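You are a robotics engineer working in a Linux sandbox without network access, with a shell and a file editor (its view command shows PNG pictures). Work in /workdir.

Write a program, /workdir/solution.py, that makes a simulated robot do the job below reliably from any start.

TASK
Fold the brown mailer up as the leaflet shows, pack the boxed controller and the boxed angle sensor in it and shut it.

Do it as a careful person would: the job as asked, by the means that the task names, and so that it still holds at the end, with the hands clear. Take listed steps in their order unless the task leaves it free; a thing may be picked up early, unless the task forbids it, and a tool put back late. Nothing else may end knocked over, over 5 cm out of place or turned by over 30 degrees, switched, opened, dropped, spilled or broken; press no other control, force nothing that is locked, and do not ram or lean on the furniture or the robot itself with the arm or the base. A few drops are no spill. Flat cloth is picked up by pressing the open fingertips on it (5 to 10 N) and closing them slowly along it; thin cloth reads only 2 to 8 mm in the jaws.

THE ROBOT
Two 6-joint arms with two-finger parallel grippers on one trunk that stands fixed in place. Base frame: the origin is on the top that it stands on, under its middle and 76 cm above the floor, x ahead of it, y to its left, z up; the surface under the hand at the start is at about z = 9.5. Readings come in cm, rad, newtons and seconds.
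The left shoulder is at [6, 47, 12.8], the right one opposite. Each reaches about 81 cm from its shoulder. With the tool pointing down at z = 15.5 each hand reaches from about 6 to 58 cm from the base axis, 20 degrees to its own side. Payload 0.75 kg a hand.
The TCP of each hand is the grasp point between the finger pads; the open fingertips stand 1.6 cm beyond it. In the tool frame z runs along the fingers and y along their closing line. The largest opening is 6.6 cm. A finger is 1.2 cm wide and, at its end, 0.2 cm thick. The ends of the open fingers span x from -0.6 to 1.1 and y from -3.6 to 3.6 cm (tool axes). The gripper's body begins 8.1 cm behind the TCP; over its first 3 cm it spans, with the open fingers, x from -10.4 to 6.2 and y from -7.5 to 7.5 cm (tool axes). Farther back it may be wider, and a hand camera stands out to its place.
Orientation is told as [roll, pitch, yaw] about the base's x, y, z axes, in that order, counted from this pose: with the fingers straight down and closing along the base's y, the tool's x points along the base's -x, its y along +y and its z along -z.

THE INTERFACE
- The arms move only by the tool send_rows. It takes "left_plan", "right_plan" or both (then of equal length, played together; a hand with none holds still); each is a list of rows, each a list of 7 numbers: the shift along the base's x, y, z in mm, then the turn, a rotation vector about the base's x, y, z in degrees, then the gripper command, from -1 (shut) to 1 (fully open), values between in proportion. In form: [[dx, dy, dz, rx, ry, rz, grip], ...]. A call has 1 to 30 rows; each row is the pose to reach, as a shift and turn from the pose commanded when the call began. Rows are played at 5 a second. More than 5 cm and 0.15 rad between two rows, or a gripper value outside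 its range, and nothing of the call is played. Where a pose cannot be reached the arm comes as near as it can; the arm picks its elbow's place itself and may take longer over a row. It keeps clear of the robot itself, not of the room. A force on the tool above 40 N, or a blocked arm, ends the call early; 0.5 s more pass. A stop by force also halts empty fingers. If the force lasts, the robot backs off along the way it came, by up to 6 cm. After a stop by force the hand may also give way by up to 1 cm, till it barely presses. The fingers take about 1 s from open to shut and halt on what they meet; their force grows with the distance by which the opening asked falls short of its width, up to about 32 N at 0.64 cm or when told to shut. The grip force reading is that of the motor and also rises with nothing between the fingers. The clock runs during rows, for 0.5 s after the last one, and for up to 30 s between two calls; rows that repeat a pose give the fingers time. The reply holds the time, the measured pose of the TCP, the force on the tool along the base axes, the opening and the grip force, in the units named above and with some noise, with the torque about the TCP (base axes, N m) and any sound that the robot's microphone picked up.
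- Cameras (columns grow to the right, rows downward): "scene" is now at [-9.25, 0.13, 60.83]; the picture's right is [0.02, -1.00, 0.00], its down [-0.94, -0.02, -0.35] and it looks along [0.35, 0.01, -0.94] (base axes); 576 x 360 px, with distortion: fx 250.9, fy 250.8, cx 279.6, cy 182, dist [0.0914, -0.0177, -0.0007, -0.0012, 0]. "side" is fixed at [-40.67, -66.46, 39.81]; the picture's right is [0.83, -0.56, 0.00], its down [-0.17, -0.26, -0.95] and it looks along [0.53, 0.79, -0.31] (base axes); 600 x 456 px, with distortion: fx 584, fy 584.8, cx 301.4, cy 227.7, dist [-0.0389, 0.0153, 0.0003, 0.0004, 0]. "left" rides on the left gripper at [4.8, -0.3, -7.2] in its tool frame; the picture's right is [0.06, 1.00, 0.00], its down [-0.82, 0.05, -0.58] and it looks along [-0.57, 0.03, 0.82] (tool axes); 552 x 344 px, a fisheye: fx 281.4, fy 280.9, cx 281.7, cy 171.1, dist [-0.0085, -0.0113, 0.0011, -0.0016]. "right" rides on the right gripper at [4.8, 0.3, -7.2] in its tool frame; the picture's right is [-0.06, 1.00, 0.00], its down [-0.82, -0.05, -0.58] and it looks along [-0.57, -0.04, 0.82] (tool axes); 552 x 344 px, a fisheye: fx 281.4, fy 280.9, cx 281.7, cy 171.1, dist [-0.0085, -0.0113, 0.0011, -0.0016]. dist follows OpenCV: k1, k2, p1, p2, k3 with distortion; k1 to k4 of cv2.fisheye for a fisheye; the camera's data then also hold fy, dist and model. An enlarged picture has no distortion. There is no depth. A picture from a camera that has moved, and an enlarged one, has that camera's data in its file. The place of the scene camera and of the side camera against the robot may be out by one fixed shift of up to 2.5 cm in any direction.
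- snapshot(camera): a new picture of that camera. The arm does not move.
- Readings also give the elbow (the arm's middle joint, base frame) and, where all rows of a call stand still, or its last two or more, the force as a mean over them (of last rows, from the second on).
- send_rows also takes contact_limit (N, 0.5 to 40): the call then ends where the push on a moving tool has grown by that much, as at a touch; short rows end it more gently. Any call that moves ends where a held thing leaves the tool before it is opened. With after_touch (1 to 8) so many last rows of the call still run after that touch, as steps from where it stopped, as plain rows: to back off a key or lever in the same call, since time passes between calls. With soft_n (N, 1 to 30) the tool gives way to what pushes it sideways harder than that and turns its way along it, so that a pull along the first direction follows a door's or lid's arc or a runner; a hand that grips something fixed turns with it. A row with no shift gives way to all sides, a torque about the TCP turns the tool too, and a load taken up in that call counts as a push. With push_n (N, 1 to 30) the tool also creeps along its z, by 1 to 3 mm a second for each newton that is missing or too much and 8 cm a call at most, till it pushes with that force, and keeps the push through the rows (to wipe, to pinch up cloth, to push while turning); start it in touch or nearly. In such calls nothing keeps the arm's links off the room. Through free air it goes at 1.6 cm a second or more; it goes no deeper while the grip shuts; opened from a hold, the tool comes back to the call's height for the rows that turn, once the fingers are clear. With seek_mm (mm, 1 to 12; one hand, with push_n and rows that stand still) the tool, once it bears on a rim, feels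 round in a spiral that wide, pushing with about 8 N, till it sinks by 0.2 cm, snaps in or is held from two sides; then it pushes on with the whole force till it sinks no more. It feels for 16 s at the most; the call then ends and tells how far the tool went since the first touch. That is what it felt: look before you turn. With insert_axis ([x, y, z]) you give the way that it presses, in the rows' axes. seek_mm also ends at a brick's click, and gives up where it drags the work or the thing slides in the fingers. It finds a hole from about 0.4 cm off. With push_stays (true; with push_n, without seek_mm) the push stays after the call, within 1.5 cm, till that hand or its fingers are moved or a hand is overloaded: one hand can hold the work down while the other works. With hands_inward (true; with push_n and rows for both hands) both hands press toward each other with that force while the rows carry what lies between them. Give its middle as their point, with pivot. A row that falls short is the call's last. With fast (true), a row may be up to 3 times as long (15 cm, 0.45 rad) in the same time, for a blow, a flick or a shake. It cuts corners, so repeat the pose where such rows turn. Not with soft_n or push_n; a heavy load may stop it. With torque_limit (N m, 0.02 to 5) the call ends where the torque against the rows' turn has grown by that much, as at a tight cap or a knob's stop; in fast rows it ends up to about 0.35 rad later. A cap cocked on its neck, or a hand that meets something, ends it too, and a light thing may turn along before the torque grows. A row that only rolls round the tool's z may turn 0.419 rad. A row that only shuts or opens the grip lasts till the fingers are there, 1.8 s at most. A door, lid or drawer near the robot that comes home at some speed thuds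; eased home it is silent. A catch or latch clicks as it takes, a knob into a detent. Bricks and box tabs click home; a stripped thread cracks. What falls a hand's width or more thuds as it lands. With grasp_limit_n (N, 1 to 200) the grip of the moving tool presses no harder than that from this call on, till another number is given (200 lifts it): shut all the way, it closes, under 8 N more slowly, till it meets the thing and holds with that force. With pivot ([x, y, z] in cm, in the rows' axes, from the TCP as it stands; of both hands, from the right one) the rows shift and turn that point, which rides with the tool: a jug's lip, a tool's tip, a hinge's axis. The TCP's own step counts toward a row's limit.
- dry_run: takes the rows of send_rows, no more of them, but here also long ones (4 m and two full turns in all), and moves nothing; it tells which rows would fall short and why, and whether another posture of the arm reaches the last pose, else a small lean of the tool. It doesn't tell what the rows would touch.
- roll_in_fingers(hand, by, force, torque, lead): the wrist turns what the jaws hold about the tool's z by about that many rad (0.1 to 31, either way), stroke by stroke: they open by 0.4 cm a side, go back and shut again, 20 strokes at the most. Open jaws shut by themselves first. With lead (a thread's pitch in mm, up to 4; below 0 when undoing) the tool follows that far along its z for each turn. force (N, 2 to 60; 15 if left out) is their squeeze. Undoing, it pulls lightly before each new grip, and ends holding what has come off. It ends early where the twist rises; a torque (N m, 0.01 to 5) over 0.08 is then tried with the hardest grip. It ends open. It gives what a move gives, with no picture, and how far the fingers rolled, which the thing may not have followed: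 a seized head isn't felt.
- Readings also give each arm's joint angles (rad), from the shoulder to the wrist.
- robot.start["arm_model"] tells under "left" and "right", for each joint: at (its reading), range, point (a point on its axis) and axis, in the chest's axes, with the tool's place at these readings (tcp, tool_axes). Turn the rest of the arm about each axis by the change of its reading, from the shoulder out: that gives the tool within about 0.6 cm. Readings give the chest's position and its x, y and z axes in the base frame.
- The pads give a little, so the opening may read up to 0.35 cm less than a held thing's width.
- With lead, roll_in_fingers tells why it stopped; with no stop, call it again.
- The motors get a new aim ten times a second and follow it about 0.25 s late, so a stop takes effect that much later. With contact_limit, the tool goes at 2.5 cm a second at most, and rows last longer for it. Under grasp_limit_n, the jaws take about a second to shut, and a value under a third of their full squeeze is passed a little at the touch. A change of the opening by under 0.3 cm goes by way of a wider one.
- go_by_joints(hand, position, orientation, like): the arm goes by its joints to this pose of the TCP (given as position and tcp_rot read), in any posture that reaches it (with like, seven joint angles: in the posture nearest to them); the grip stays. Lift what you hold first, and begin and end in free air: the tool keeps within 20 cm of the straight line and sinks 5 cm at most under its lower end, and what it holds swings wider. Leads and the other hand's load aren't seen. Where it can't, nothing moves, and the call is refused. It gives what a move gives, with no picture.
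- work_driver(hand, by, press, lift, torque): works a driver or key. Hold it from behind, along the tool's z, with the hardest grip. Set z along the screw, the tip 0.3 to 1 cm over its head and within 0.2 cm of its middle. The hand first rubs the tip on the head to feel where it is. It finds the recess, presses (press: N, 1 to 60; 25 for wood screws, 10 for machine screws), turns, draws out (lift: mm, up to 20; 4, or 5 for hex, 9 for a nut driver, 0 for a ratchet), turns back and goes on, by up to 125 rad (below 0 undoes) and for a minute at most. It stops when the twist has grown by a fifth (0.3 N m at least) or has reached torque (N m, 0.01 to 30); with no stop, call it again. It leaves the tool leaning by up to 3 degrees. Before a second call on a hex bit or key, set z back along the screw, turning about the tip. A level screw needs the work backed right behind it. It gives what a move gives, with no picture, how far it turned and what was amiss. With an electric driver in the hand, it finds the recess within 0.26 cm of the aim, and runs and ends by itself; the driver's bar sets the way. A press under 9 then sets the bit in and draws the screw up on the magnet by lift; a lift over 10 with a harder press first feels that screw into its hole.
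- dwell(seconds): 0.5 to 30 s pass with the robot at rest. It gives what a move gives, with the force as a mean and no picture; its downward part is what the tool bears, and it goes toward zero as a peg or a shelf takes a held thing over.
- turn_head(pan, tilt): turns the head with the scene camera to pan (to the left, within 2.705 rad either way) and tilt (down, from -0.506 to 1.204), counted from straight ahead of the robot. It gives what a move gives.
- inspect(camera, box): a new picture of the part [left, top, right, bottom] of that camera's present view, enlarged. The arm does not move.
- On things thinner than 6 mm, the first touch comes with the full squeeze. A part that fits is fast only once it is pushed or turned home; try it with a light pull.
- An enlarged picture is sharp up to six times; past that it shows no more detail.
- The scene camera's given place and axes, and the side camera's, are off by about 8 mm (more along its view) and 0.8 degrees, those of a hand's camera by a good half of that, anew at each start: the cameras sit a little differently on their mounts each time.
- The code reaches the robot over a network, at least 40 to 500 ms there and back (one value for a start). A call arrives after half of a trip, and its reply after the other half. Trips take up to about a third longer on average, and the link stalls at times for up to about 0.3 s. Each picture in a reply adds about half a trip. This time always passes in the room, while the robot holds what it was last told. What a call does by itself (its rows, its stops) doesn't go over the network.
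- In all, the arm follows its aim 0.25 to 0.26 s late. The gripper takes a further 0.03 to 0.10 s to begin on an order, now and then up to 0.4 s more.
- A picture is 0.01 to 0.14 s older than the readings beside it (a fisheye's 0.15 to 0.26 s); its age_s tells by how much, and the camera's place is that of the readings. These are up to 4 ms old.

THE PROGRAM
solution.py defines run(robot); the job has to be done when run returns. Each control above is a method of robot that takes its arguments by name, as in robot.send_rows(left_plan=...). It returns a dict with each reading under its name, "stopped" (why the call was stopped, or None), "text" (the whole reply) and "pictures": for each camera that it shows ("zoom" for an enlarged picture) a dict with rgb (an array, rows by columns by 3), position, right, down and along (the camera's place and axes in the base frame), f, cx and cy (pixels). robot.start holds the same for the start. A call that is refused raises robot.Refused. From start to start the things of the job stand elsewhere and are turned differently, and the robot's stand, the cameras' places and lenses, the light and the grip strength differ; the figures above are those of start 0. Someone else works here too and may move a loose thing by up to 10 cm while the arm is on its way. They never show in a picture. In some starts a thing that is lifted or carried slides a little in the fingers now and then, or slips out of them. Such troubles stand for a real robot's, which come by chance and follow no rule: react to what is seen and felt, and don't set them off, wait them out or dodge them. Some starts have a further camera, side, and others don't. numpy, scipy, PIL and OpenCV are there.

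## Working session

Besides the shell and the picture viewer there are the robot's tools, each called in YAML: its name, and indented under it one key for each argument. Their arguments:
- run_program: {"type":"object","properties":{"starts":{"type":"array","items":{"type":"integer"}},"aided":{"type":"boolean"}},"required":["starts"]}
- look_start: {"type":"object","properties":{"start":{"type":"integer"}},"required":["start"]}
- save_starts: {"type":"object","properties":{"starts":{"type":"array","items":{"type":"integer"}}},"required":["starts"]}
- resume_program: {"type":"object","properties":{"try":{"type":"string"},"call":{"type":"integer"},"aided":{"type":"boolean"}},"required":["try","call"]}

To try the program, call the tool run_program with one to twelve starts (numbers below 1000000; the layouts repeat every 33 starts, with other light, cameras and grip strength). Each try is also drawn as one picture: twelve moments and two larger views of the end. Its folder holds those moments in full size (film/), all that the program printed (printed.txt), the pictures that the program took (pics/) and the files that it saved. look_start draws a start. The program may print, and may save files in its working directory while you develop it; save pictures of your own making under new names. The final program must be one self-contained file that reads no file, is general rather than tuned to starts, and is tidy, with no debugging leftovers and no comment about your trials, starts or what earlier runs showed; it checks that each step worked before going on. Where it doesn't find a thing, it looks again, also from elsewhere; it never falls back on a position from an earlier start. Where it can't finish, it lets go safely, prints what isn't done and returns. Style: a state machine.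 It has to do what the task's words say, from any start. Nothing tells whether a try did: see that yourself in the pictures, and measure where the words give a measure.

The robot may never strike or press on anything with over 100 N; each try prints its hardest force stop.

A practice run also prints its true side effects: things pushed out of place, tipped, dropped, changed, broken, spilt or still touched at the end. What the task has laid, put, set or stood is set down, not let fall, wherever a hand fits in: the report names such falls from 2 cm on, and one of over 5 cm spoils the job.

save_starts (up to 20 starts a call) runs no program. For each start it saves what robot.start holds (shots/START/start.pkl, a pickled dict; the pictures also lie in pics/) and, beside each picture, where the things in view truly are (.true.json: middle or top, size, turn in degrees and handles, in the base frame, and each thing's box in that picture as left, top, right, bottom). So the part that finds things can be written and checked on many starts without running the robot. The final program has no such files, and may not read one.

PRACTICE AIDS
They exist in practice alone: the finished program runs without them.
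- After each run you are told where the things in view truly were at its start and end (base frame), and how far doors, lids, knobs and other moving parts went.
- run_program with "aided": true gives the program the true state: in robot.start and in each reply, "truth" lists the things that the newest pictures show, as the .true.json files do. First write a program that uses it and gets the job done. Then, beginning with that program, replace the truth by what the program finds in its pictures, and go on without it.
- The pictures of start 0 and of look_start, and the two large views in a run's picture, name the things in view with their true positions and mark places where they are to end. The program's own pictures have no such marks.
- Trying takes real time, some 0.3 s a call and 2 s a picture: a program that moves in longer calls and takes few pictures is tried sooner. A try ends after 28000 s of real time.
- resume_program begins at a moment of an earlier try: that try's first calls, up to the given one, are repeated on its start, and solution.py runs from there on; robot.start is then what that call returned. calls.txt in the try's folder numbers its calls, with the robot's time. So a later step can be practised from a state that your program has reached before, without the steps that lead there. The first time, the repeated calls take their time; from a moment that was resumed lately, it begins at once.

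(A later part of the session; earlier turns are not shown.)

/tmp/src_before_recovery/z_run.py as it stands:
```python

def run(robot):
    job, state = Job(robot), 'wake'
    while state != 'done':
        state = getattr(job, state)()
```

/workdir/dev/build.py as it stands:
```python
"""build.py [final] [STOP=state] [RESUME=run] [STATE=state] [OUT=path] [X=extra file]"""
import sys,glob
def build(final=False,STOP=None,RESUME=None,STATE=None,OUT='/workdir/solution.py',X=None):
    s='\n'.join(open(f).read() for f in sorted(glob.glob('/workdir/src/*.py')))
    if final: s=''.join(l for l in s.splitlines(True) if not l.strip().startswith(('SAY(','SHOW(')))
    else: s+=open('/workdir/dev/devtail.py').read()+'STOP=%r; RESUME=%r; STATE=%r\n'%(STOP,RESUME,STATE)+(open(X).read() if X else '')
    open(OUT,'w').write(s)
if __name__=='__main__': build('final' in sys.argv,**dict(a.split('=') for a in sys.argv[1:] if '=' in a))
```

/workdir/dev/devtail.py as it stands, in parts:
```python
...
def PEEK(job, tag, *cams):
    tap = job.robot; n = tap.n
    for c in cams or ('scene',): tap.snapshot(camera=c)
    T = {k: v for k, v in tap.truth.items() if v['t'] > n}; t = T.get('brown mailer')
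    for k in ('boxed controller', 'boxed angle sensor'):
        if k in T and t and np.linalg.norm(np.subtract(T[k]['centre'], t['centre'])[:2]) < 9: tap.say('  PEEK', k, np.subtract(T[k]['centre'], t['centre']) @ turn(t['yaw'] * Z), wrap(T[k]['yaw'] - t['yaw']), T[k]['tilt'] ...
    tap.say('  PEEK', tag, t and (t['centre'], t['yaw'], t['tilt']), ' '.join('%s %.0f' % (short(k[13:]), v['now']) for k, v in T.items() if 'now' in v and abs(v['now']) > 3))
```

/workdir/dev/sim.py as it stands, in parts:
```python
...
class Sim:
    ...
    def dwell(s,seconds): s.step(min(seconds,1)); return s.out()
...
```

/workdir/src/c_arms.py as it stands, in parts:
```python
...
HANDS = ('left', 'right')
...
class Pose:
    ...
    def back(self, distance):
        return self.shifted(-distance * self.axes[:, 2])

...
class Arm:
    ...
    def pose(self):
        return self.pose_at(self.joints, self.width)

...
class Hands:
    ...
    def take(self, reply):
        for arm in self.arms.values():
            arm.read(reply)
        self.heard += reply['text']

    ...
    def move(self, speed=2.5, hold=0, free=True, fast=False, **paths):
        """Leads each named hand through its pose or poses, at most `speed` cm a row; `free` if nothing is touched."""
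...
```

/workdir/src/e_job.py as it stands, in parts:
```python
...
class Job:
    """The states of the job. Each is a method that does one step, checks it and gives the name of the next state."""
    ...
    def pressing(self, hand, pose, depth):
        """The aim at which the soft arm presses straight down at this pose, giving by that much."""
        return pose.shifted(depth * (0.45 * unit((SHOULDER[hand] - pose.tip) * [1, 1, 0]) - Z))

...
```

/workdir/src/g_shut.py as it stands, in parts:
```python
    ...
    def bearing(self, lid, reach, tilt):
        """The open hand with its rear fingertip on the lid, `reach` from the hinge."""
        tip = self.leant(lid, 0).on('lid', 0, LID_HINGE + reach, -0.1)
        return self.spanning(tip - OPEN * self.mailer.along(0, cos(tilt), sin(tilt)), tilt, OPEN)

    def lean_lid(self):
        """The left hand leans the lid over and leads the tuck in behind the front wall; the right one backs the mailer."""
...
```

```bash
cd /workdir && cat src/f_pack.py src/g_shut.py src/z_run.py
```

```text
    # ---- packing

    def turn_to_pack(self):
        self.bring(('tuck flap', 0, -1), (12, 17, 152), (12, 17, 20), PACKING, lift=0.4)
        return 'place' if self.load else 'take_stock'

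    def take_stock(self):
        """Chooses what to pack next, and sees that the first parcel lies clear of the second one's berth."""
        if len(self.unpacked) == len(PARCELS):
            return 'pick'
        self.park('right')
        self.look()
        SAY('  stock', [self.find_inside(name) is not None for name in PARCELS if name not in self.unpacked])
        if not self.unpacked:
            return 'hold_tuck'
        parcel = self.find_inside('controller')
        clear = parcel and ((parcel.corners - self.mailer.origin) @ self.mailer.axes[:, 0]).min() > -0.5
        return 'make_room' if not clear and self.may_try('spread', 2) else 'pick'

    def find_inside(self, name):
        view = self.eyes.close(np.array([self.mailer.at(u, v) for u in (-9, 9) for v in (-6, 6)]))
        return find_parcel(name, view, self.mailer.at(0, 0, CARD / 2), 5, self.mailer)

    def relay(self, goal):
        """Takes the right hand to a pose by way of the open space between post and shelf, where it does its turning."""
        def at_hub(pose):
            swivel = heading(HUB - SHOULDER['right']) - heading(pose.tip - SHOULDER['right'])
            return Pose(HUB, turn(swivel * Z) @ pose.axes, goal.opening)

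        for pose in (at_hub(self.hands['right'].aim), at_hub(goal), goal):
            self.hands.travel(right=pose)

    def grasp(self, parcel, bulk, lean=0):
        """The pose that holds a parcel by its long sides, with the hand's bulk toward the end nearer to `bulk`."""
        end = parcel.axes[:, 0] * np.sign(parcel.axes[:, 0] @ bulk)
        tip = parcel.top + (parcel.size[0] / 2 - 2.6) * end - 0.95 * Z
        pose = Pose(tip, tool_axes(slant(heading(-end), 4), end), OPEN)
        overlap = (pose.tip + FINGER_RIM @ pose.axes.T)[:, 0].max() - (SHELF[1] - 0.8)
        return pose.turned(turn((np.clip(7 * overlap, 0, 11) * -np.sign(end[1]) or lean) * end), tip)

    def room(self, parcel, pose):
        """How far the right hand keeps from things on the shelf, the post, its own base and its roll's limit."""
        joints = self.hands['right'].joints_for(pose)
        if joints is None:
            return -np.inf
        rim, shelf = (pose.tip + HAND_RIM @ pose.axes.T)[:, :2], np.clip(parcel.corners[:, 0].max() + 4, *SHELF)
        return min(shelf + 2 - rim[:, 0].max(), np.linalg.norm(rim, axis=1).min() - 3.8,
                   np.linalg.norm(rim - SHOULDER['right'][:2], axis=1).min() - 6.5, 40 * (JOINT_HIGH[5] - 0.04 - abs(joints[5])))

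    def hover(self, parcel):
        """Looks at a parcel from close above; gives it as seen there, and the roomiest grasp that the arm can reach."""
        ways = [(sign * parcel.axes[:, 0], lean) for sign in (1, -1) for lean in (0, 7, -7, 12, -12)]
        rooms = [2.5 * np.tanh(self.room(parcel, self.grasp(parcel, *way)) / 2.5) - abs(way[1]) / 3.5 for way in ways]
        SAY('  room', np.array(rooms))
        side = seen = None
        for bulk, lean in (ways[i] for i in np.argsort(rooms)[::-1]):
            grip = self.grasp(parcel, bulk, lean)
            if self.room(parcel, grip) < -1.5:
                continue
            if side is None or side @ bulk < 0:
                side = bulk
                self.relay(grip.shifted(-4 * bulk).at_height(12.5 if parcel.top[0] > 12 else 9))
                seen = find_parcel(parcel.name, self.eyes.from_hand('right'), parcel.top * [1, 1, 0] + TRAY * Z, 4)
                if not seen or np.linalg.norm(seen.top - parcel.top) > 2.5:
                    raise Failed(f'the boxed {parcel.name} is not where it was')
            grip = self.grasp(seen, bulk, lean)
            if self.hands.reaches('right', grip.shifted(-0.2 * Z)):
                return seen, grip
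        raise Failed(f'the boxed {parcel.name} lies where the hand cannot get at it')

    def seek(self, name):
        """Looks for a parcel on the right of the table: from the head, then from the hand in several places."""
        parcel = find_parcel(name, self.eyes.wide(), vec(6, -16, TRAY), 19)
        for x, y, bulk in ((14, -14, 150), (14, -26, 180), (12, -22, 0), (13, -8, 60)):
            if parcel:
                break
            self.relay(Pose(vec(x, y, 14), tool_axes(-Z, level(bulk)), OPEN))
            parcel = find_parcel(name, self.eyes.from_hand('right'), vec(x, y, TRAY) + 8 * level(bulk), 14)
        if not parcel:
            raise Failed(f'the boxed {name} is not to be found')
        return parcel

    def pick(self):
        name, arm = self.unpacked[0], self.hands['right']
        seen, grip = self.hover(self.seek(name))
        self.hands.move(hold=1, right=[grip.back(9), grip.back(2.4)])
        self.hands.move(speed=0.6, free=False, right=grip)
        SHOW('down', 'right')
        if arm.pose.tip[2] > grip.tip[2] + 0.6:
            raise Failed(f'the fingers came down on the boxed {name}')
        self.hands.move(free=False, hold=2, right=[grip.opened(seen.size[1] - 0.2), grip.opened(seen.size[1] - 1)])
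        SHOW('gripped', 'right')
        self.load = Parcel(name, (seen.top - arm.pose.tip) @ arm.pose.axes * [1, 0, 1], arm.pose.axes.T @ seen.axes)
        self.check_load()
        self.hands.holder, self.source = 'right', grip
        self.hands.move(speed=1.5, free=False, right=arm.aim.back(9))
        return 'place'

    def has_load(self):
        return abs(self.hands['right'].width - self.load.size[1] + 0.1) < 0.45

    def check_load(self):
        if not self.has_load():
            raise Failed(f'the right hand has not got the boxed {self.load.name}')

    def loaded(self, pose):
        """The parcel in the right hand, with that hand at this pose."""
        return Parcel(self.load.name, pose.tip + pose.axes @ self.load.top, pose.axes @ self.load.axes)

    def weigh_up_load(self):
        """Sees how the parcel now sits between the fingers."""
        self.check_load()
        pose, view = self.hands['right'].pose, self.eyes.from_hand('right')
        found = self.loaded(pose)
        score, found = best_match([found.moved(depth * Z).moved(rotation_vector=tilt * Y) for depth in (-0.8, -0.4, 0, 0.4)
                                   for tilt in range(-24, 25, 6)], view, (2, 0.1), 0.1)
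        SAY('  load', round(float(score), 2), (found.top - self.loaded(pose).top) @ found.axes, turn_vector(self.loaded(pose).axes.T @ found.axes))
        if score > 0.3:
            self.load = Parcel(found.name, (found.top - pose.tip) @ pose.axes, pose.axes.T @ found.axes)

    def inside(self, u, v, w, opening):
        """The right hand in the mailer, its jaws closing across it, leaning so as to clear both lid and front wall."""
        lean = np.interp(v, (-2, 0.5), (3, 17))
        return Pose(self.mailer.at(u, v, w), tool_axes(slant(self.mailer.yaw + 90, lean), self.mailer.along(0, -1)), opening)

    def set_down(self, pose):
        """Lowers the parcel till it bears, with the hand at about this pose, and lets go of it."""
        arm = self.hands['right']
        pose = pose.opened(arm.aim.opening)
        self.hands.move(speed=0.8, free=False, hold=1, right=[pose.shifted(height * Z) for height in (5, 1, 0.5, 0, -0.5)])
        SHOW('set down', 'right')
        self.check_load()
        if arm.pose.tip[2] > pose.tip[2] + 1.2:
            raise Failed(f'the boxed {self.load.name} came down on something')
        free = pose.at_height(arm.pose.tip[2]).opened(self.load.size[1] + 0.45)
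        self.load = self.hands.holder = None
        self.hands.move(free=False, hold=2, right=[free.opened(pose.opening), free])
        self.hands.move(speed=1.5, free=False, right=[free.shifted(2 * Z), self.within_reach('right', free.shifted(8.5 * Z))])

    def place(self):
        name, arm = self.load.name, self.hands['right']
        u, squeeze = BERTHS[name], arm.aim.opening

        def down():
            pose = self.inside(u, -1, 1.15, squeeze)
            middle = (self.loaded(pose).corners.mean(0) - self.mailer.origin) @ self.mailer.axes
            return self.inside(u, np.clip(-0.7 - middle[1], -2, 0.8), 1.15, squeeze)

        self.relay(self.within_reach('right', down().shifted(9.5 * Z)))
        self.look()
        self.weigh_up_load()
        self.hands.move(hold=1, right=self.within_reach('right', down().shifted(8.5 * Z)))
        self.set_down(down())
        self.unpacked.remove(name)
        return 'take_stock'

    def make_room(self):
        """Spreads the fingers between the first parcel and the far side wall, which shoves that parcel aside."""
        def low(opening):
            return self.inside(-2.7, 0.9, 1.0, opening)

        self.relay(self.within_reach('right', low(0.2).shifted(8 * Z)))
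        self.look()
        self.hands.move(hold=1, right=self.within_reach('right', low(0.2).shifted(7 * Z)))
        self.hands.move(speed=1, free=False, right=low(0.2))
        self.hands.move(free=False, hold=1, right=[low(opening) for opening in np.linspace(0.7, 4.2, 8)])
        SHOW('spread', 'right')
        self.hands.move(speed=1.5, free=False, right=[low(3.3), self.within_reach('right', low(3.3).shifted(9 * Z))])
        return 'take_stock'
    # ---- shutting

    def hold_tuck(self):
        self.take_hold('left', 'tuck flap', 0, -1)
        return 'choose_wing'

    def choose_wing(self):
        self.side = 'right' if self.mailer.fold['right lid wing'] < 75 else 'left'
        return 'fold_wing' if self.mailer.fold[f'{self.side} lid wing'] < 75 else 'fold_tuck'

    def wing_pose(self, u, w, behind):
        """One fingertip `u` outside the lid's edge and `w` before its face, the other that far behind the lid."""
        s, axes = SIDES[self.side], self.mailer.frames()['lid'][0]
        tip = self.mailer.on('lid', s * (WING_HINGE + u), LID_HINGE + 4.4, (w - behind) / 2)
        return Pose(tip, tool_axes(axes @ vec(-s * sin(53), -cos(53), 0), Z), w + behind)

    def settle(self):
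        """Lets the mailer, which can swivel in the grip, stand flat again and takes the tuck anew."""
        arm = self.hands['left']
        self.hands.holder = None
        level_with = arm.aim.shifted(max(0, arm.pose.tip[2] - arm.aim.tip[2]) * Z)
        self.hands.move(free=False, hold=1, left=[level_with, level_with.opened(0.6), level_with.opened(1.6)])
        self.look()
        grip = self.wall_pose('left', self.mailer, 'tuck flap', 0, -1)
        self.hands.move(hold=2, free=False, left=[grip.opened(1.6), grip])
        self.note_hold('left', 'tuck flap')

    def fold_wing(self):
        """The left hand turns a wing to the right one, which sweeps it round and pinches its crease."""
        def sweeping(angle):
            return self.wing_pose(3.2 * cos(angle) + 0.35 * sin(angle), 3.2 * sin(angle) - 0.1 * cos(angle), 1.0)

        name = f'{self.side} lid wing'
        self.slide(*([(11, 18, 10), (7.5, 18, -50)] if self.side == 'right' else [(10, 18, -30), (13, 18, 108)]), lift=0.4)
        self.settle()
        self.hands.move(speed=0.5, free=False, left=self.pressing('left', self.hands['left'].aim, 0.4))
        start = sweeping(-22)
        self.approach('right', start.back(5))
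        self.hands.move(right=[start.back(5), start])
        wide = self.wing_pose(-2.3, 2.6, 0.8)
        self.hands.move(speed=0.7, free=False, right=[sweeping(angle) for angle in np.r_[-10:126:15]] + [wide])
        SHOW('swept', 'right')
        self.hands.move(speed=0.5, free=False, hold=3, right=[self.wing_pose(-2.3, w, 0.1) for w in (1.8, 1.0, 0.25)])
        SHOW('pinched', 'right')
        self.hands.move(speed=0.7, free=False, right=[self.wing_pose(-2.3, 1.0, 0.4), wide] + [sweeping(angle) for angle in (115, 95, 70)]
                        + [sweeping(70).back(5)])
        self.mailer = self.mailer.folded({name: 95})
        self.look({name: 10, 'lid': 4, 'back wall': 4}, hands=['right'], held=True)
        self.expect(name, 75)
        self.mailer = self.mailer.folded({name: 95})
        self.park('right')
        return 'choose_wing'

    def fold_tuck(self):
        self.slide(SHUTTING, lift=0.4)
        self.settle()
        pressed = self.mailer.placed(*self.mailer.origin[:2], self.mailer.yaw, -0.4)
        self.carry([pressed.folded({'tuck flap': angle}) for angle in np.r_[self.mailer.fold['tuck flap']:96:4, 96:51:-4]])
        self.let_go()
        self.look({'back wall': 4, 'lid': 6, 'tuck flap': 12})
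        self.expect('tuck flap', 35)
        return 'lean_lid'

    def lean(self):
        """How far the lid is from upright."""
        return self.mailer.fold['lid'] + self.mailer.fold['back wall'] - 90

    def leant(self, lid, tuck):
        """The mailer with its lid that far from upright and its tuck folded that far."""
        return self.mailer.folded({'lid': lid + 90 - self.mailer.fold['back wall'], 'tuck flap': tuck})

    def spanning(self, front, tilt, opening):
        """The pose with one fingertip at a point and the other toward the back wall, raised by that angle."""
        line = self.mailer.along(0, cos(tilt), sin(tilt))
        return Pose(front + opening / 2 * line, tool_axes(self.mailer.along(0, sin(tilt), -cos(tilt)), self.mailer.along(-1, 0)), opening)

    def astride(self, lid, tuck, gap=0.0):
        """The hand astride the tuck's crease: one fingertip on the tuck, the other on the lid or `gap` behind it."""
        mailer = self.leant(max(lid, self.lean()), tuck)
        front, normal = mailer.on('tuck flap', 0, TUCK_HINGE + np.interp(lid, (57, 72), (3.5, 2.2)), -0.1), mailer.frames()['lid'][0][:, 2]
        span = (mailer.on('lid', 0, LID_HINGE, -0.1) - front) @ normal / (mailer.along(0, cos(14), sin(14)) @ normal)
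        return self.spanning(front, 14, min(OPEN, span + gap))

    def bearing(self, lid, reach, tilt):
        """The open hand with its rear fingertip on the lid, `reach` from the hinge."""
        tip = self.leant(lid, 0).on('lid', 0, LID_HINGE + reach, -0.1)
        return self.spanning(tip - OPEN * self.mailer.along(0, cos(tilt), sin(tilt)), tilt, OPEN)

    def lean_lid(self):
        """The left hand leans the lid over and leads the tuck in behind the front wall; the right one backs the mailer."""
        def backstop():
            return Pose(self.mailer.on('back wall', 0, HALF_DEPTH + 5, -0.1), tool_axes(slant(92, 41), X), SHUT)

        if self.lean() > 65:
            return 'press_lid'
        if self.lean() < 20 and not self.lies_at(SHUTTING, 3):
            return 'hold_tuck'
        first = self.mailer.fold['tuck flap'] - 20
        self.approach('left', self.astride(0, first, 3))
        self.look()
        self.hands.move(left=[self.astride(0, first, 3).shifted(2 * Z), self.astride(0, first, 3)])
        path = [self.astride(0, tuck, gap) for tuck, gap in zip(np.linspace(first, 88, 6), np.linspace(3, 1.5, 6))]
        self.hands.move(speed=0.6, free=False, left=path + [self.astride(*step) for step in ((10, 91, 0.6), (20, 93, 0.1), (30, 94))])
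        self.approach('right', backstop().back(4))
        self.hands.move(right=[backstop().back(4), backstop().back(1.5)])
        self.hands.move(speed=0.5, free=False, right=backstop())
        self.mailer = self.mailer.folded({'back wall': 88})
        SHOW('backed')
        steps = ((34, 103), (38, 112), (43, 119), (48, 119), (54, 119), (60, 116), (66, 111), (72, 106))
        self.hands.move(speed=0.4, free=False, hold=1, left=[self.astride(*step) for step in steps])
        SHOW('entered')
        SAY(PEEK(self, 'entered', 'scene', 'left'))
        self.hands.move(speed=0.5, free=False, left=[self.bearing(76, 5.5, 7), self.bearing(81, 5.8, 2)])
        self.hands.move(right=backstop().back(6))
        return 'press_lid'

    def press_lid(self):
        """Presses the lid flat, and looks across it from low down to see that it stays so."""
        arm, flat = self.hands['left'], self.bearing(92, 6.5, 0)
        if arm.aim.tip[2] > 20:
            self.come_to(self.bearing(min(self.lean(), 80), 6.5, 0).back(3))
        self.hands.move(speed=0.5, free=False, left=self.bearing(84, 6.3, 0))
        for depth in (0.2, 0.5, 0.8, 1.1):
            self.hands.move(speed=0.5, free=False, hold=1, left=self.pressing('left', flat, depth))
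            SHOW('shut', 'left')
            if arm.pose.tip[2] < flat.tip[2] + 0.05:
                break
        self.hands.move(speed=1, free=False, left=[flat, flat.back(6)])
        self.park('left')
        self.approach('right', LOOKOUT)
        self.hands.move(hold=1, right=LOOKOUT)
        self.mailer = self.leant(90, 90)
        self.look({'lid': 10, 'tuck flap': 10, 'back wall': 3}, hands=['right'])
        self.park('right')
        if self.lean() < 85:
            raise Failed('the lid does not stay shut')
        return 'done'

def run(robot):
    job, state = Job(robot), 'wake'
    while state != 'done':
        state = job.step(state)
```

```bash
cd /workdir && awk '/STATE fold_tuck/{f=1} f' runs/073_start23/log.txt | cut -c1-260; echo ======; awk '/STATE fold_tuck/{f=1} f' runs/073_start25/log.txt | cut -c1-260; echo =====; awk '/STATE fold_tuck/{f=1} f' runs/073_start22/log.txt | cut -c1-260
```

```text
736 #354 STATE fold_tuck
742 #357   look 127 0.86 at [13.54 14.25  0.1 ] yaw 168.0 err [ 0.14 -0.15 -0.  ] 0.0 tilt 0 FW 87 BW 89/86 LFE 90 LBE 90/89 LOW 92/90 LWT 90/90 LIW 90/90 LLWi 95/93 RFE 90 RBE 90/89 ROW 89 RWT 90/94 RIW 90 RLWi 95/94
745 #358   hold l tip [12.41  8.95 18.28] err [-0.02 -0.03 -0.11] rot [0.08 0.17 0.1 ] F [ 0.1 -4.  -0.4] w 0.13
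758 #363   look 191 0.95 at [13.4  14.36  0.1 ] yaw 167.3 err [ 0.2  -0.14  0.  ] 0.3 tilt 0 FW 86/87 BW 87 TF 47/45 LFE 90/89 LBE 90 LOW 91 LWT 90/90 LIW 90 LLWi 95/93 RFE 90/89 RBE 90 ROW 89 RWT 90/94 RIW 90/85 RLWi 95/94
758 #363 STATE lean_lid
763 #366   look 198 0.98 at [13.39 14.36  0.1 ] yaw 167.3 err [ 0.19 -0.14  0.  ] 0.3 tilt 0 FW 86/87 BW 87 TF 47/45 LFE 90 LBE 90 LOW 90 LWT 90/90 LIW 90 LLWi 95/93 RFE 90/89 RBE 90 ROW 89/90 RWT 90/94 RIW 90/85 RLWi 95/94
777 #372   backed l tip [13.53 15.05 13.21] err [-0.01  0.06  0.11] rot [-0.21 -0.06  0.35] F [ 1.8 -1.6  2.5] w 3.7
777 #372   backed r tip [12.3   9.35  5.14] err [0.05 0.12 0.05] rot [-0.08  0.1   0.15] F [-1.  -3.3  0.3] w 0.0
782 #373 TEXT ['stopped in row 21 (left hand): the held thing left the tool; the commanded pose is now the measured one']
783 #374   entered l tip [13.86 16.06  8.01] err [ 0.01 -0.29  0.42] rot [-0.74 -0.35  0.2 ] F [-0.2  1.8  2.5] w 4.25
783 #374   entered r tip [12.31  9.68  6.28] err [0.07 0.44 1.19] rot [ 1.31  0.16 -0.24] F [ 1.1  3.9 -1.2] w 0.0
783 #376   PEEK boxed controller [3.03 0.64 1.2 ] 90.0 0
783 #376   PEEK boxed angle sensor [-2.95  0.4   1.1 ] -90.0 0
783 #376   PEEK entered ([13.3, 14.9, 0.1], 168.0, 0) TF 125 RLWi 94 L 62 BW 91 LOW 90 LWT 89 LIW 90 LFE 89 LBE 89 FW 87 LLWi 93 RWT 94
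783 #376 None
787 #378 STATE press_lid
789 #380   shut l tip [14.39 18.52  6.5 ] err [-0.02 -0.55  0.48] rot [-0.87 -0.46 -0.1 ] F [-1.2 -2.3  4. ] w 6.59
790 #381   shut l tip [14.38 18.67  6.2 ] err [ 0.01 -0.53  0.48] rot [-0.92 -0.45  0.02] F [-0.8 -1.6  7.4] w 6.59
802 #389   look 276 0.82 at [13.64 15.8   0.11] yaw 167.7 err [ 0.24 -0.1   0.01] -0.3 tilt 0 FW 84 BW 88/91 L 92/79 TF 90/97 LFE 90 LBE 90/89 LOW 90/90 LWT 90/89 LIW 90/90 LLWi 95/93 RFE 90 RBE 90/89 ROW 90 RWT 90 RIW 90 RLWi 95
802 #389   look 302 0.91 at [13.64 15.79  0.11] yaw 167.7 err [ 0.24 -0.11  0.01] -0.3 tilt 0 FW 84 BW 88/91 L 82/79 TF 90/97 LFE 90 LBE 90/89 LOW 90/90 LWT 90/89 LIW 90/90 LLWi 95/93 RFE 90 RBE 90/89 ROW 90 RWT 90 RIW 90 RLWi 95
812 #391 FAILED press_lid the lid does not stay shut
812 #391 STATE recover
819 #400   look 168 0.97 at [13.62 15.77  0.1 ] yaw 167.6 err [ 0.22 -0.13 -0.  ] -0.4 tilt 0 FW 84/84 BW 88 L 78/79 TF 90/97 LFE 90/89 LBE 90 LOW 90 LWT 90/89 LIW 90 LLWi 95/93 RFE 90/89 RBE 90 ROW 90 RWT 90/94 RIW 90 RLWi 95/94
819 #400 STATE lean_lid
819 #400 STATE press_lid
831 #405   shut l tip [14.71 20.38  6.14] err [ 0.11 -0.09  0.12] rot [-0.4  -0.29 -0.01] F [-1.4 -1.2  9.1] w 6.56
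842 #413   look 276 0.84 at [13.65 15.83  0.11] yaw 167.6 err [ 0.15 -0.17  0.01] -0.4 tilt 0 FW 84 BW 88/91 L 92/83 TF 90 LFE 90 LBE 90/89 LOW 90/90 LWT 90/89 LIW 90/90 LLWi 95/93 RFE 90 RBE 90/89 ROW 90 RWT 90/94 RIW 90 RLWi 95
842 #413   look 303 0.95 at [13.65 15.83  0.12] yaw 167.6 err [ 0.15 -0.17  0.02] -0.4 tilt 0 FW 84 BW 88/91 L 86/83 TF 90 LFE 90 LBE 90/89 LOW 90/90 LWT 90/89 LIW 90/90 LLWi 95/93 RFE 90 RBE 90/89 ROW 90 RWT 90/94 RIW 90 RLWi 95
852 #415 FAILED press_lid the lid does not stay shut
852 #415 STATE recover
860 #424   look 171 0.99 at [13.64 15.81  0.1 ] yaw 167.6 err [ 0.14 -0.19 -0.  ] -0.4 tilt 0 FW 84/84 BW 88 L 86/83 TF 90/95 LFE 90/89 LBE 90 LOW 90 LWT 90/89 LIW 90 LLWi 95/93 RFE 90/89 RBE 90 ROW 90 RWT 90/94 RIW 90 RLWi 95
860 #424 STATE lean_lid
860 #424 STATE press_lid
871 #429   shut l tip [14.6  20.38  6.15] err [-0.03 -0.14  0.13] rot [-0.35 -0.06  0.03] F [-1.4  0.3 12.2] w 6.55
882 #437   look 295 0.94 at [13.67 15.86  0.11] yaw 167.6 err [ 0.17 -0.14  0.01] -0.4 tilt 0 FW 84 BW 88/91 L 92/88 TF 90 LFE 90 LBE 90/89 LOW 90/90 LWT 90/89 LIW 90/90 LLWi 95/93 RFE 90 RBE 90/89 ROW 90 RWT 90/94 RIW 90 RLWi 95
882 #437   look 317 0.91 at [13.66 15.86  0.12] yaw 167.6 err [ 0.16 -0.14  0.02] -0.4 tilt 0 FW 84 BW 88/91 L 90/88 TF 90 LFE 90 LBE 90/89 LOW 90/90 LWT 90/89 LIW 90/90 LLWi 95/93 RFE 90 RBE 90/89 ROW 90 RWT 90/94 RIW 90 RLWi 95
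892 #439 END done cpu 1107
======
698 #354 STATE fold_tuck
703 #357   look 126 0.94 at [13.14 14.11  0.1 ] yaw 168.3 err [-0.16  0.01 -0.  ] 0.3 tilt 0 FW 87 BW 86/86 LFE 91 LBE 91/89 LOW 96/90 LWT 90/83 LIW 90/96 LLWi 95/94 RFE 90 RBE 90/89 ROW 91 RWT 90/94 RIW 90 RLWi 94/93
705 #358   hold l tip [11.61  7.8  18.29] err [-0.22 -0.02 -0.04] rot [-0.13  0.14  0.07] F [0.4 4.7 0. ] w 0.14
718 #363   look 181 0.95 at [12.79 13.91  0.1 ] yaw 167.1 err [-0.11  0.01  0.  ] 1.1 tilt 0 FW 87/87 BW 87 TF 47/46 LFE 91/89 LBE 91 LOW 96 LWT 90/83 LIW 90 LLWi 95/93 RFE 90/89 RBE 90 ROW 91 RWT 90/94 RIW 90/85 RLWi 94/93
718 #363 STATE lean_lid
722 #366   look 179 0.94 at [12.79 13.92  0.1 ] yaw 167.1 err [-0.11  0.02  0.  ] 1.1 tilt 0 FW 87/87 BW 87 TF 47/46 LFE 91 LBE 91 LOW 96 LWT 90/83 LIW 90 LLWi 95/93 RFE 90/89 RBE 90 ROW 91/90 RWT 90/94 RIW 90/85 RLWi 94/93
735 #372   backed l tip [12.96 14.65 13.12] err [0.03 0.07 0.02] rot [-0.2   0.03 -0.04] F [ 0.8 -1.9  2.7] w 3.78
735 #372   backed r tip [11.8   8.87  5.17] err [0.17 0.04 0.08] rot [-0.03  0.28 -0.04] F [-1.  -4.4  1.3] w 0.02
740 #373 TEXT ['stopped in row 21 (left hand): the held thing left the tool; the commanded pose is now the measured one']
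741 #374   entered l tip [13.21 15.78  7.72] err [-0.03 -0.14  0.13] rot [-0.35  0.05  0.17] F [-0.3 -0.4  1.7] w 4.09
741 #374   entered r tip [11.84  9.16  6.21] err [0.22 0.33 1.12] rot [ 1.21 -0.16 -0.47] F [ 1.1  4.1 -1.5] w 0.02
741 #376   PEEK boxed controller [2.94 0.63 1.2 ] 93.0 0
741 #376   PEEK boxed angle sensor [-3.06  0.27  1.1 ] 90.0 0
741 #376   PEEK entered ([13.0, 14.4, 0.1], 166.0, 0) LLWi 93 LBE 89 L 65 BW 91 LOW 90 LWT 83 LIW 96 LFE 89 FW 87 RWT 93 RIW 86 RLWi 93 TF 128
741 #376 None
744 #378 STATE press_lid
746 #380   shut l tip [13.88 18.35  6.52] err [ 0.06 -0.27  0.5 ] rot [-1.2  -0.13 -0.39] F [-1.3 -1.8  3.4] w 6.6
747 #381   shut l tip [13.9  18.45  6.23] err [ 0.12 -0.31  0.51] rot [-1.07 -0.09 -0.4 ] F [-1.1 -1.1  3.6] w 6.6
759 #389   look 298 0.97 at [12.96 15.37  0.1 ] yaw 167.6 err [-0.14  0.07  0.  ] 0.6 tilt 0 FW 86 BW 88/91 L 92/88 TF 90 LFE 91 LBE 91/89 LOW 90/90 LWT 90/83 LIW 90/96 LLWi 95/93 RFE 90 RBE 90/89 ROW 90 RWT 90/93 RIW 90 RLWi 94
767 #391 END done cpu 1049
=====
684 #334 STATE fold_tuck
689 #337   look 129 0.97 at [13.86 14.22  0.1 ] yaw 168.2 err [-0.54  0.62  0.  ] 0.2 tilt 0 FW 87 BW 85/84 LFE 91 LBE 91/89 LOW 91/90 LWT 90/91 LIW 90/88 LLWi 95/94 RFE 90 RBE 90/89 ROW 90 RWT 90/90 RIW 90 RLWi 95/92
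692 #338   hold l tip [12.54  7.26 18.29] err [ 0.12 -0.09  0.03] rot [ 0.41 -1.03  0.42] F [ 0.  -2.5  0. ] w 0.13
705 #343   look 181 0.98 at [13.48 14.08  0.1 ] yaw 167.3 err [-0.52  0.58  0.  ] 0.3 tilt 0 FW 87/87 BW 85 TF 45/44 LFE 91/89 LBE 91 LOW 90 LWT 90/91 LIW 90 LLWi 95/94 RFE 90/89 RBE 90 ROW 90 RWT 90/90 RIW 90/89 RLWi 95/92
705 #343 STATE lean_lid
709 #346   look 183 0.98 at [13.48 14.08  0.1 ] yaw 167.3 err [-0.52  0.58  0.  ] 0.3 tilt 0 FW 87/87 BW 85 TF 45/44 LFE 91 LBE 91 LOW 90 LWT 90/91 LIW 90 LLWi 95/94 RFE 90/89 RBE 90 ROW 90/90 RWT 90/90 RIW 90/89 RLWi 95/92
723 #352   backed l tip [13.8  14.64 13.55] err [0.2  0.07 0.46] rot [-0.59 -0.69  0.72] F [ 1.8 -2.   2.3] w 3.68
723 #352   backed r tip [12.21  8.82  5.25] err [-0.09 -0.02  0.17] rot [ 0.35  0.07 -0.12] F [-0.8 -2.9  0.4] w 0.01
728 #353   entered l tip [14.09 15.92  8.29] err [ 0.16 -0.15  0.7 ] rot [-0.42 -0.53  0.67] F [ 1.3 -4.5  2.4] w 4.27
728 #353   entered r tip [12.14  8.96  5.29] err [-0.16  0.12  0.22] rot [0.58 0.07 0.05] F [-0.7 -3.2  0.6] w 0.01
728 #355   PEEK boxed controller [2.99 0.38 1.2 ] -89.0 0
728 #355   PEEK boxed angle sensor [-3.1  0.1  1.1] -91.0 0
728 #355   PEEK entered ([14.0, 13.4, 0.1], 167.0, 0) TF 111 L 62 RLWi 92 LBE 89 LLWi 94 LWT 91 LIW 89 BW 91 LFE 89 FW 87 RBE 89 RWT 90
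728 #355 None
731 #357 STATE press_lid
733 #359   shut l tip [14.55 18.72  6.39] err [ 0.05 -0.06  0.37] rot [-0.46 -0.06 -0.02] F [-0.5 -2.2  4. ] w 6.6
734 #360   shut l tip [14.59 18.86  6.17] err [ 0.13 -0.05  0.45] rot [-0.28 -0.32  0.5 ] F [-0.4 -1.7  9.4] w 6.6
746 #368   look 328 0.95 at [13.55 15.38  0.1 ] yaw 168.0 err [-0.55  0.68 -0.  ] 1.0 tilt 0 FW 83 BW 88/91 L 92/91 TF 90 LFE 91 LBE 91/89 LOW 90/90 LWT 90/91 LIW 90/89 LLWi 95/94 RFE 90 RBE 90/89 ROW 91 RWT 90/90 RIW 90 RLWi 95
754 #370 END done cpu 966
```

```bash
cd /workdir && awk '/STATE bring_to_edge/{f=1} /STATE crease_front/{f=0} f' runs/073_start24/log.txt | cut -c1-260; cat runs/073_start24/printed.txt; ls runs/073_start24/film
```

```text
56 #27 STATE bring_to_edge
65 #30   look 347 0.96 at [ 7.76 28.23  0.1 ] yaw -103.8 err [ 0.66  0.13 -0.  ] -0.8 tilt 0
69 #32   press l tip [11.09 27.41  0.21] err [-0.07  0.02  0.26] rot [ 0.2  -0.15 -0.47] F [-1.7  5.4 23.5] w 0.02
70 #33 TEXT ['stopped in row 4 (left hand): the force on the tool passed its limit at 40 N (the readings are from after the stop); the commanded pose is now the measured one']
70 #33 FAILED bring_to_edge the move was stopped: stopped in row 4 (left hand): the force on the tool passed its limit at 40 N (the readings are from after the stop); the commanded pose is now the measured one
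70 #33 STATE recover
82 #43   look 351 0.96 at [ 6.67 27.07  0.1 ] yaw -103.5 err [0.67 0.07 0.  ] -0.5 tilt 0
82 #43 STATE bring_to_edge
86 #46   look 350 0.96 at [ 6.66 27.08  0.1 ] yaw -103.5 err [ 0.66  0.08 -0.  ] -0.5 tilt 0
91 #48   press l tip [10.09 26.24  0.2 ] err [ 0.03 -0.02  0.25] rot [0.05 0.08 0.06] F [-0.6  4.1 23.2] w 0.01
94 #49   dragged l tip [ 2.62 20.22  0.18] err [ 0.19 -0.07  0.23] rot [-0.14 -0.31 -0.06] F [ 4.5  5.9 10.5] w 0.01
97 #52   look 294 0.94 at [-0.68 21.09  0.1 ] yaw -104.2 err [0.72 0.19 0.  ] -0.2 tilt 0
97 #52 STATE bring_to_edge
97 #52 STATE raise_front
101 #55   look 337 0.92 at [-0.7  21.09  0.1 ] yaw -104.2 err [ 0.7   0.19 -0.  ] -0.2 tilt 0
112 #57   hold l tip [-8.45 19.86  2.48] err [-0.08 -0.07  0.08] rot [ 0.05 -0.01  0.18] F [ 0.3  0.5 -0.3] w 0.34
115 #59   look 247 0.97 at [ 0.09 20.72  0.36] yaw -105.0 err [0.69 0.12 0.06] -0.0 tilt 3 FW 90/79
115 #59   hold l tip [-6.02 19.28  4.12] err [0.13 0.01 0.07] rot [-0.15 -0.31 -0.32] F [-2.  -4.3  0.6] w 0.32
bring_to_edge: the move was stopped: stopped in row 4 (left hand): the force on the tool passed its limit at 40 N (the readings are from after the stop); the commanded pose is now the measured one
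00_0s.png
01_38s.png
02_61s.png
03_94s.png
04_145s.png
05_212s.png
06_263s.png
07_370s.png
08_503s.png
09_623s.png
10_694s.png
11_760s.png
```

```bash
cd /workdir && grep -nE '^ *(37[0-8])\b' runs/073_start23/calls.txt | cut -c1-300; ls runs/073_start23; echo; for r in runs/07[13]_start*; do echo -n "$r: "; grep -A1 -E 'entered l' $r/log.txt | cut -d' ' -f3- | sed 's/rot \[[^]]*\]//; s/  */ /g' | tr '\n' ' ' | cut -c1-190; grep -oE 'PEEK entered.*' $r/log.txt | grep -oE '\b(TF|L|FW) [0-9]+' | tr '\n' ' '; grep -E 'look' $r/log.txt | tail -1 | grep -oE ' L [0-9/]+'; done
```

```text
370:370 773.9 s send_rows
371:371 775.4 s send_rows
372:372 776.7 s send_rows
373:373 781.7 s send_rows
374:374 783.2 s send_rows
375:375 783.4 s snapshot
376:376 783.7 s snapshot
377:377 785.3 s send_rows
378:378 786.6 s send_rows
calls.txt
film
film.png
log.txt
looks
pics
printed.txt
solution.py
state.pkl

runs/071_start0:  entered l tip [13.51 16.31 7.83] err [-0.02 -0.05 0.25] F [-0.5 -3.7 3.7] w 4.3  entered r tip [11.9 9.34 5.09] err [-0.19 0.15 0. ] F [-0.9 -1.9 0.9] w 0.01 
FW 87 L 64 TF 117  L 92/90
runs/071_start10:  entered l tip [13.69 16.18 7.87] err [ 0.07 -0.19 0.28] F [ 0.1 -2.7 2.7] w 4.57  entered r tip [12.02 9.43 5.11] err [-0.06 0.12 0.02] F [ 0.2 -3.1 0.6] w 0.01 
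FW 85 L 66 TF 123  L 92/91
runs/071_start12:  entered l tip [14.04 15.53 7.86] err [-0.07 -0.14 0.28] F [ 0.9 -5. 2.7] w 4.3  entered r tip [12.52 8.68 5.19] err [-0.08 0.05 0.1 ] F [-1.5 -3.3 0. ] w 0.02 
L 63 FW 87 TF 119  L 92/91
runs/071_start13:  entered l tip [14.05 16.34 8.08] err [ 0.07 -0.12 0.5 ] F [ 0.7 -2.6 2. ] w 4.31  entered r tip [12.25 9.5 5.04] err [-0.02 0.15 -0.04] F [-0.3 -0.8 1.9] w 0.0 
L 65 FW 86 TF 116  L 92/92
runs/071_start14:  entered l tip [13.79 16.29 7.92] err [-0. -0.18 0.34] F [ 1.2 -4.3 2.2] w 4.24  entered r tip [11.99 9.41 5.08] err [-0.21 0.05 -0.01] F [-0.4 -2.1 1. ] w 0.0 
L 64 TF 117 FW 87  L 90/91
runs/071_start15:  entered l tip [14.44 16.65 7.84] err [0.11 0. 0.26] F [ 0.7 -3.5 2.1] w 4.32  entered r tip [12.61 9.64 5.04] err [-0.02 0.15 -0.04] F [-0.7 -2.8 0.2] w 0.0 
L 68 TF 113 FW 85  L 90/92
runs/071_start16:  entered l tip [13.94 16.74 7.92] err [ 0.01 -0.11 0.33] F [ 0.2 -1.1 3.2] w 4.03  entered r tip [12.59 9.91 5.37] err [0.12 0.11 0.27] F [-0.2 -2.9 0.4] w 0.0 
TF 112 L 66 FW 86  L 92/90
runs/071_start17: runs/071_start19:  entered l tip [14.48 16.54 7.84] err [ 0.08 -0.08 0.25] F [ 0.8 -4.3 2.3] w 4.34  entered r tip [12.68 9.47 5.02] err [-0.07 -0.01 -0.07] F [-0.9 -1.9 1.6] w 0.0 
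TF 109 L 65 FW 87  L 90/90
runs/071_start26:  entered l tip [14.13 15.47 7.83] err [ 0.1 -0.28 0.25] F [ 0.5 -4.3 2.6] w 4.31  entered r tip [12.26 8.65 5.15] err [-0.01 -0.01 0.06] F [ 0.1 -3.1 0.7] w 0.02 
L 65 TF 116 FW 88  L 92/91
runs/071_start7:  entered l tip [13.97 16.14 7.95] err [-0. -0.28 0.37] F [-0.6 -4.3 3.4] w 4.31  entered r tip [12.48 9.35 5.14] err [0.03 0.11 0.05] F [ 0.3 -2.2 0.8] w 0.01 
TF 115 L 64 FW 86  L 89/91
runs/071_start9:  entered l tip [14.14 15.93 7.95] err [ 0.04 -0.25 0.36] F [-0.3 -1.1 1.8] w 4.28  entered r tip [12.29 8.91 5.09] err [-0.07 0.06 0.03] F [-0.3 -1.6 0.1] w 0.0 
TF 114 L 64 FW 86  L 92/91
runs/073_start10:  entered l tip [13.92 16.15 7.83] err [-0.09 0.05 0.25] F [ 1.5 -1.6 2.6] w 4.33  entered r tip [12.3 9.31 5.45] err [0.01 0.28 0.36] F [-0.3 -3.5 -1.4] w 0.0 
FW 86 L 67 TF 114  L 90/91
runs/073_start17:  entered l tip [14.03 15.79 7.85] err [ 0.01 -0.24 0.26] F [-0.1 -3.3 4.1] w 4.3  entered r tip [12.29 8.96 5.19] err [-0.08 0.03 0.1 ] F [-1.1 -3. 1.5] w 0.0 
FW 87 L 65 TF 116  L 95/91
runs/073_start18:  entered l tip [13.76 15.91 7.79] err [ 0.05 -0.13 0.21] F [ 0.8 -4.9 2.7] w 4.34  entered r tip [11.93 9.07 5.14] err [-0.17 0.13 0.05] F [-0.9 -2.6 1.8] w 0.0 
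L 66 FW 87 TF 114  L 92/91
runs/073_start20:  entered l tip [14.11 16.47 7.87] err [ 0.13 -0.02 0.28] F [-0.1 -0.9 1.4] w 4.55  entered r tip [12.29 9.28 5. ] err [-0.12 -0.03 -0.08] F [-1. -3.5 1.1] w 0.01 
L 66 TF 106 FW 86  L 92/91
runs/073_start21:  entered l tip [14.06 16.95 7.86] err [ 0.08 -0.23 0.28] F [-0.8 -1.6 1.8] w 4.13  entered r tip [12.24 10.11 5.14] err [-0.17 0.18 0.06] F [-0.9 -3. 1. ] w 0.0 
TF 111 L 65 FW 87  L 92/91
runs/073_start22:  entered l tip [14.09 15.92 8.29] err [ 0.16 -0.15 0.7 ] F [ 1.3 -4.5 2.4] w 4.27  entered r tip [12.14 8.96 5.29] err [-0.16 0.12 0.22] F [-0.7 -3.2 0.6] w 0.01 
TF 111 L 62 FW 87  L 92/91
runs/073_start23:  entered l tip [13.86 16.06 8.01] err [ 0.01 -0.29 0.42] F [-0.2 1.8 2.5] w 4.25  entered r tip [12.31 9.68 6.28] err [0.07 0.44 1.19] F [ 1.1 3.9 -1.2] w 0.0 
TF 125 L 62 FW 87  L 90/88
runs/073_start24:  entered l tip [13.92 16.01 7.93] err [-0.12 -0.02 0.35] F [ 0.4 -3.9 4.2] w 4.08  entered r tip [12.18 9.01 5.1 ] err [-0.11 0.09 0.02] F [-0.5 -1.1 -0.9] w 0.01 
L 64 FW 84 TF 121  L 88/91
runs/073_start25:  entered l tip [13.21 15.78 7.72] err [-0.03 -0.14 0.13] F [-0.3 -0.4 1.7] w 4.09  entered r tip [11.84 9.16 6.21] err [0.22 0.33 1.12] F [ 1.1 4.1 -1.5] w 0.02 
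L 65 FW 87 TF 128  L 92/88
runs/073_start27:  entered l tip [13.93 16.29 7.83] err [-0.01 -0.11 0.24] F [ 1.5 -2.3 4.3] w 4.26  entered r tip [12.13 9.45 5.22] err [-0.11 0.18 0.13] F [-0.7 -2.6 -0.3] w 0.0 
TF 118 L 64 FW 87  L 92/90
runs/073_start28:  entered l tip [14.24 16.47 7.82] err [ 0.09 -0.03 0.24] F [ 0.8 -5.3 2.2] w 4.28  entered r tip [12.5 9.47 5.17] err [-0.07 0.22 0.09] F [-0.4 -3.3 0.7] w 0.0 
L 65 FW 88 TF 116  L 92/91
runs/073_start9:  entered l tip [14.06 15.93 7.88] err [ 0.01 -0.06 0.3 ] F [ 0.5 -4.1 1.2] w 4.32  entered r tip [12.08 9.08 5.12] err [-0.19 0.18 0.03] F [ 0.3 -2.6 0.9] w 0.01 
TF 115 L 64 FW 87  L 92/91
```

```bash
cd /workdir && mkdir -p xp && cat > xp/stop1.py <<'EOF'
def exp(self):
    H = self.hands; r = self.robot
    play = H.play
    def spy(rows, free, fast):
        b = {h: H[h].pose.tip.copy() for h in HANDS}
        n = play(rows, free, fast)
        if n < 30:
            SAY('STOP', list(rows), 'right before', b['right'], 'after', H['right'].pose.tip, 'F', H['right'].force)
            H.take(r.dwell(seconds=1)); SAY(' dwell', H['right'].pose.tip, H['left'].pose.tip, H['right'].force)
        return n
    H.play = spy
    self.lean_lid()
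    arm, flat = self.hands['left'], self.bearing(92, 6.5, 0)
    self.hands.move(speed=0.5, free=False, left=self.bearing(84, 6.3, 0))
    for k in range(3):
        for depth in (0.2, 0.5):
            self.hands.move(speed=0.5, free=False, hold=1, left=self.pressing('left', flat, depth))
            SHOW('shut', 'left'); PEEK(self, 'pressed')
        self.hands.move(speed=0.5, free=False, left=[flat, flat.back(0.7)]); PEEK(self, 'up0.7')
        self.hands.move(speed=1, free=False, left=[flat.back(3)]); PEEK(self, 'up3')
        H.take(r.dwell(seconds=10)); PEEK(self, 'later')
    return 'done'
Job.exp = exp
EOF
python3 dev/build.py RESUME=073_start23@363 STATE=exp X=xp/stop1.py
```

```text
(no output)
```

resume_program:
  try: "073_start23"
  call: 363
  aided: true

```text
start 23: the program ran to its end; ended at 837 s after 45 calls; force stops 0; side effects: none; picture: runs/074_start23/film.png
truly, at the start (base frame, cm): brown mailer middle [12.8, 19.5, 0.1], turned -120.0 degrees; boxed controller middle [3.7, -20.8, 1.4], turned 122.0 degrees; brown mailer inside top [13.1, 19.3, 0.3], turned -120.0 degrees; boxed angle sensor middle [11.1, -16.3, 1.4], turned 122.0 degrees; red battery lead middle [34.3, -5.0, 12.0]; red crocodile clip middle [40.9, -7.8, 20.3], turned -85.0 degrees; lead battery middle [44.3, -8.1, 14.9], turned -85.0 degrees; brown mailer tuck flap middle [33.0, 7.8, 0.1], turned to -0.0 degrees (shut 90.0, open 0.0); brown mailer right lid wing middle [21.7, 3.3, 0.1], turned to 0.0 degrees (shut 90.0, open 0.0); brown mailer lid middle [26.5, 11.6, 0.1], turned to -0.0 degrees (shut 90.0, open 0.0); red motor switch middle [28.8, -21.0, 11.8], turned to 12.0 degrees (shut -12.0, open 12.0); black switch box middle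 [28.8, -21.0, 10.5], turned -90.0 degrees; brown mailer right back ear middle [14.5, 6.9, 0.1], turned to 0.0 degrees (shut 90.0, open 0.0); grey usb cable middle [49.0, -1.1, 4.1]; brown mailer back wall middle [19.7, 15.5, 0.1], turned to -0.0 degrees (shut 90.0, open 0.0); black battery lead middle [40.1, -22.7, 13.5]
truly, at the end (base frame, cm): brown mailer middle [13.4, 16.1, 0.1], turned 168.0 degrees; boxed controller middle [9.8, 16.1, 1.3], turned -100.0 degrees; boxed angle sensor middle [16.2, 14.7, 1.2], turned 79.0 degrees; brown mailer lid middle [13.3, 15.7, 6.4], turned to 91.3 degrees (shut 90.0, open 0.0); brown mailer tuck flap middle [14.4, 20.5, 3.7], turned to 87.3 degrees (shut 90.0, open 0.0); brown mailer front wall middle [14.5, 21.1, 3.2], turned to 84.5 degrees (shut 90.0, open 0.0); brown mailer left wall top middle [21.2, 14.4, 6.4], turned to 92.7 degrees (shut 90.0, open 0.0); brown mailer left lid wing middle [20.4, 14.2, 4.2], turned to 91.1 degrees (shut 90.0, open 0.0); brown mailer right wall top middle [5.6, 17.7, 6.4], turned to 94.4 degrees (shut 90.0, open 0.0); brown mailer left front ear middle [21.8, 17.4, 3.3], turned to 89.4 degrees (shut 90.0, open 0.0); brown mailer left inner wall middle [20.9, 14.5, 3.3], turned to 86.6 degrees (shut 90.0, open 0.0); brown mailer right lid wing middle [6.4, 17.2, 4.2], turned to 91.7 degrees (shut 90.0, open 0.0); brown mailer back wall middle [12.4, 11.2, 3.3], turned to 87.8 degrees (shut 90.0, open 0.0); brown mailer left outer wall middle [21.5, 14.3, 3.3], turned to 89.5 degrees (shut 90.0, open 0.0); brown mailer right front ear middle [6.3, 20.7, 3.3], turned to 89.4 degrees (shut 90.0, open 0.0); brown mailer right inner wall middle [6.0, 17.7, 3.3], turned to 84.9 degrees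 (shut 90.0, open 0.0)
truly, parts that move: brown mailer tuck flap turns from 90 (shut) to 0 (open) degrees: -0 at the start, -2.5 to 128.1 on the way, 87.3 at the end; brown mailer right lid wing turns from 90 (shut) to 0 (open) degrees: 0 at the start, 0 to 172 on the way, 91.7 at the end; brown mailer lid turns from 90 (shut) to 0 (open) degrees: -0 at the start, -2.2 to 94.8 on the way, 91.3 at the end; red motor switch turns from -12 (shut) to 12 (open) degrees: 12 at the start, 12 to 12 on the way, 12 at the end; brown mailer right back ear turns from 90 (shut) to 0 (open) degrees: 0 at the start, -58.8 to 165 on the way, 89.4 at the end; brown mailer back wall turns from 90 (shut) to 0 (open) degrees: -0 at the start, -0 to 159.9 on the way, 87.8 at the end; brown mailer right outer wall turns from 90 (shut) to 0 (open) degrees: -0 at the start, -9.6 to 90.4 on the way, 89.5 at the end; brown mailer right wall top turns from 90 (shut) to 0 (open) degrees: -0 at the start, -3 to 98.2 on the way, 94.4 at the end
```

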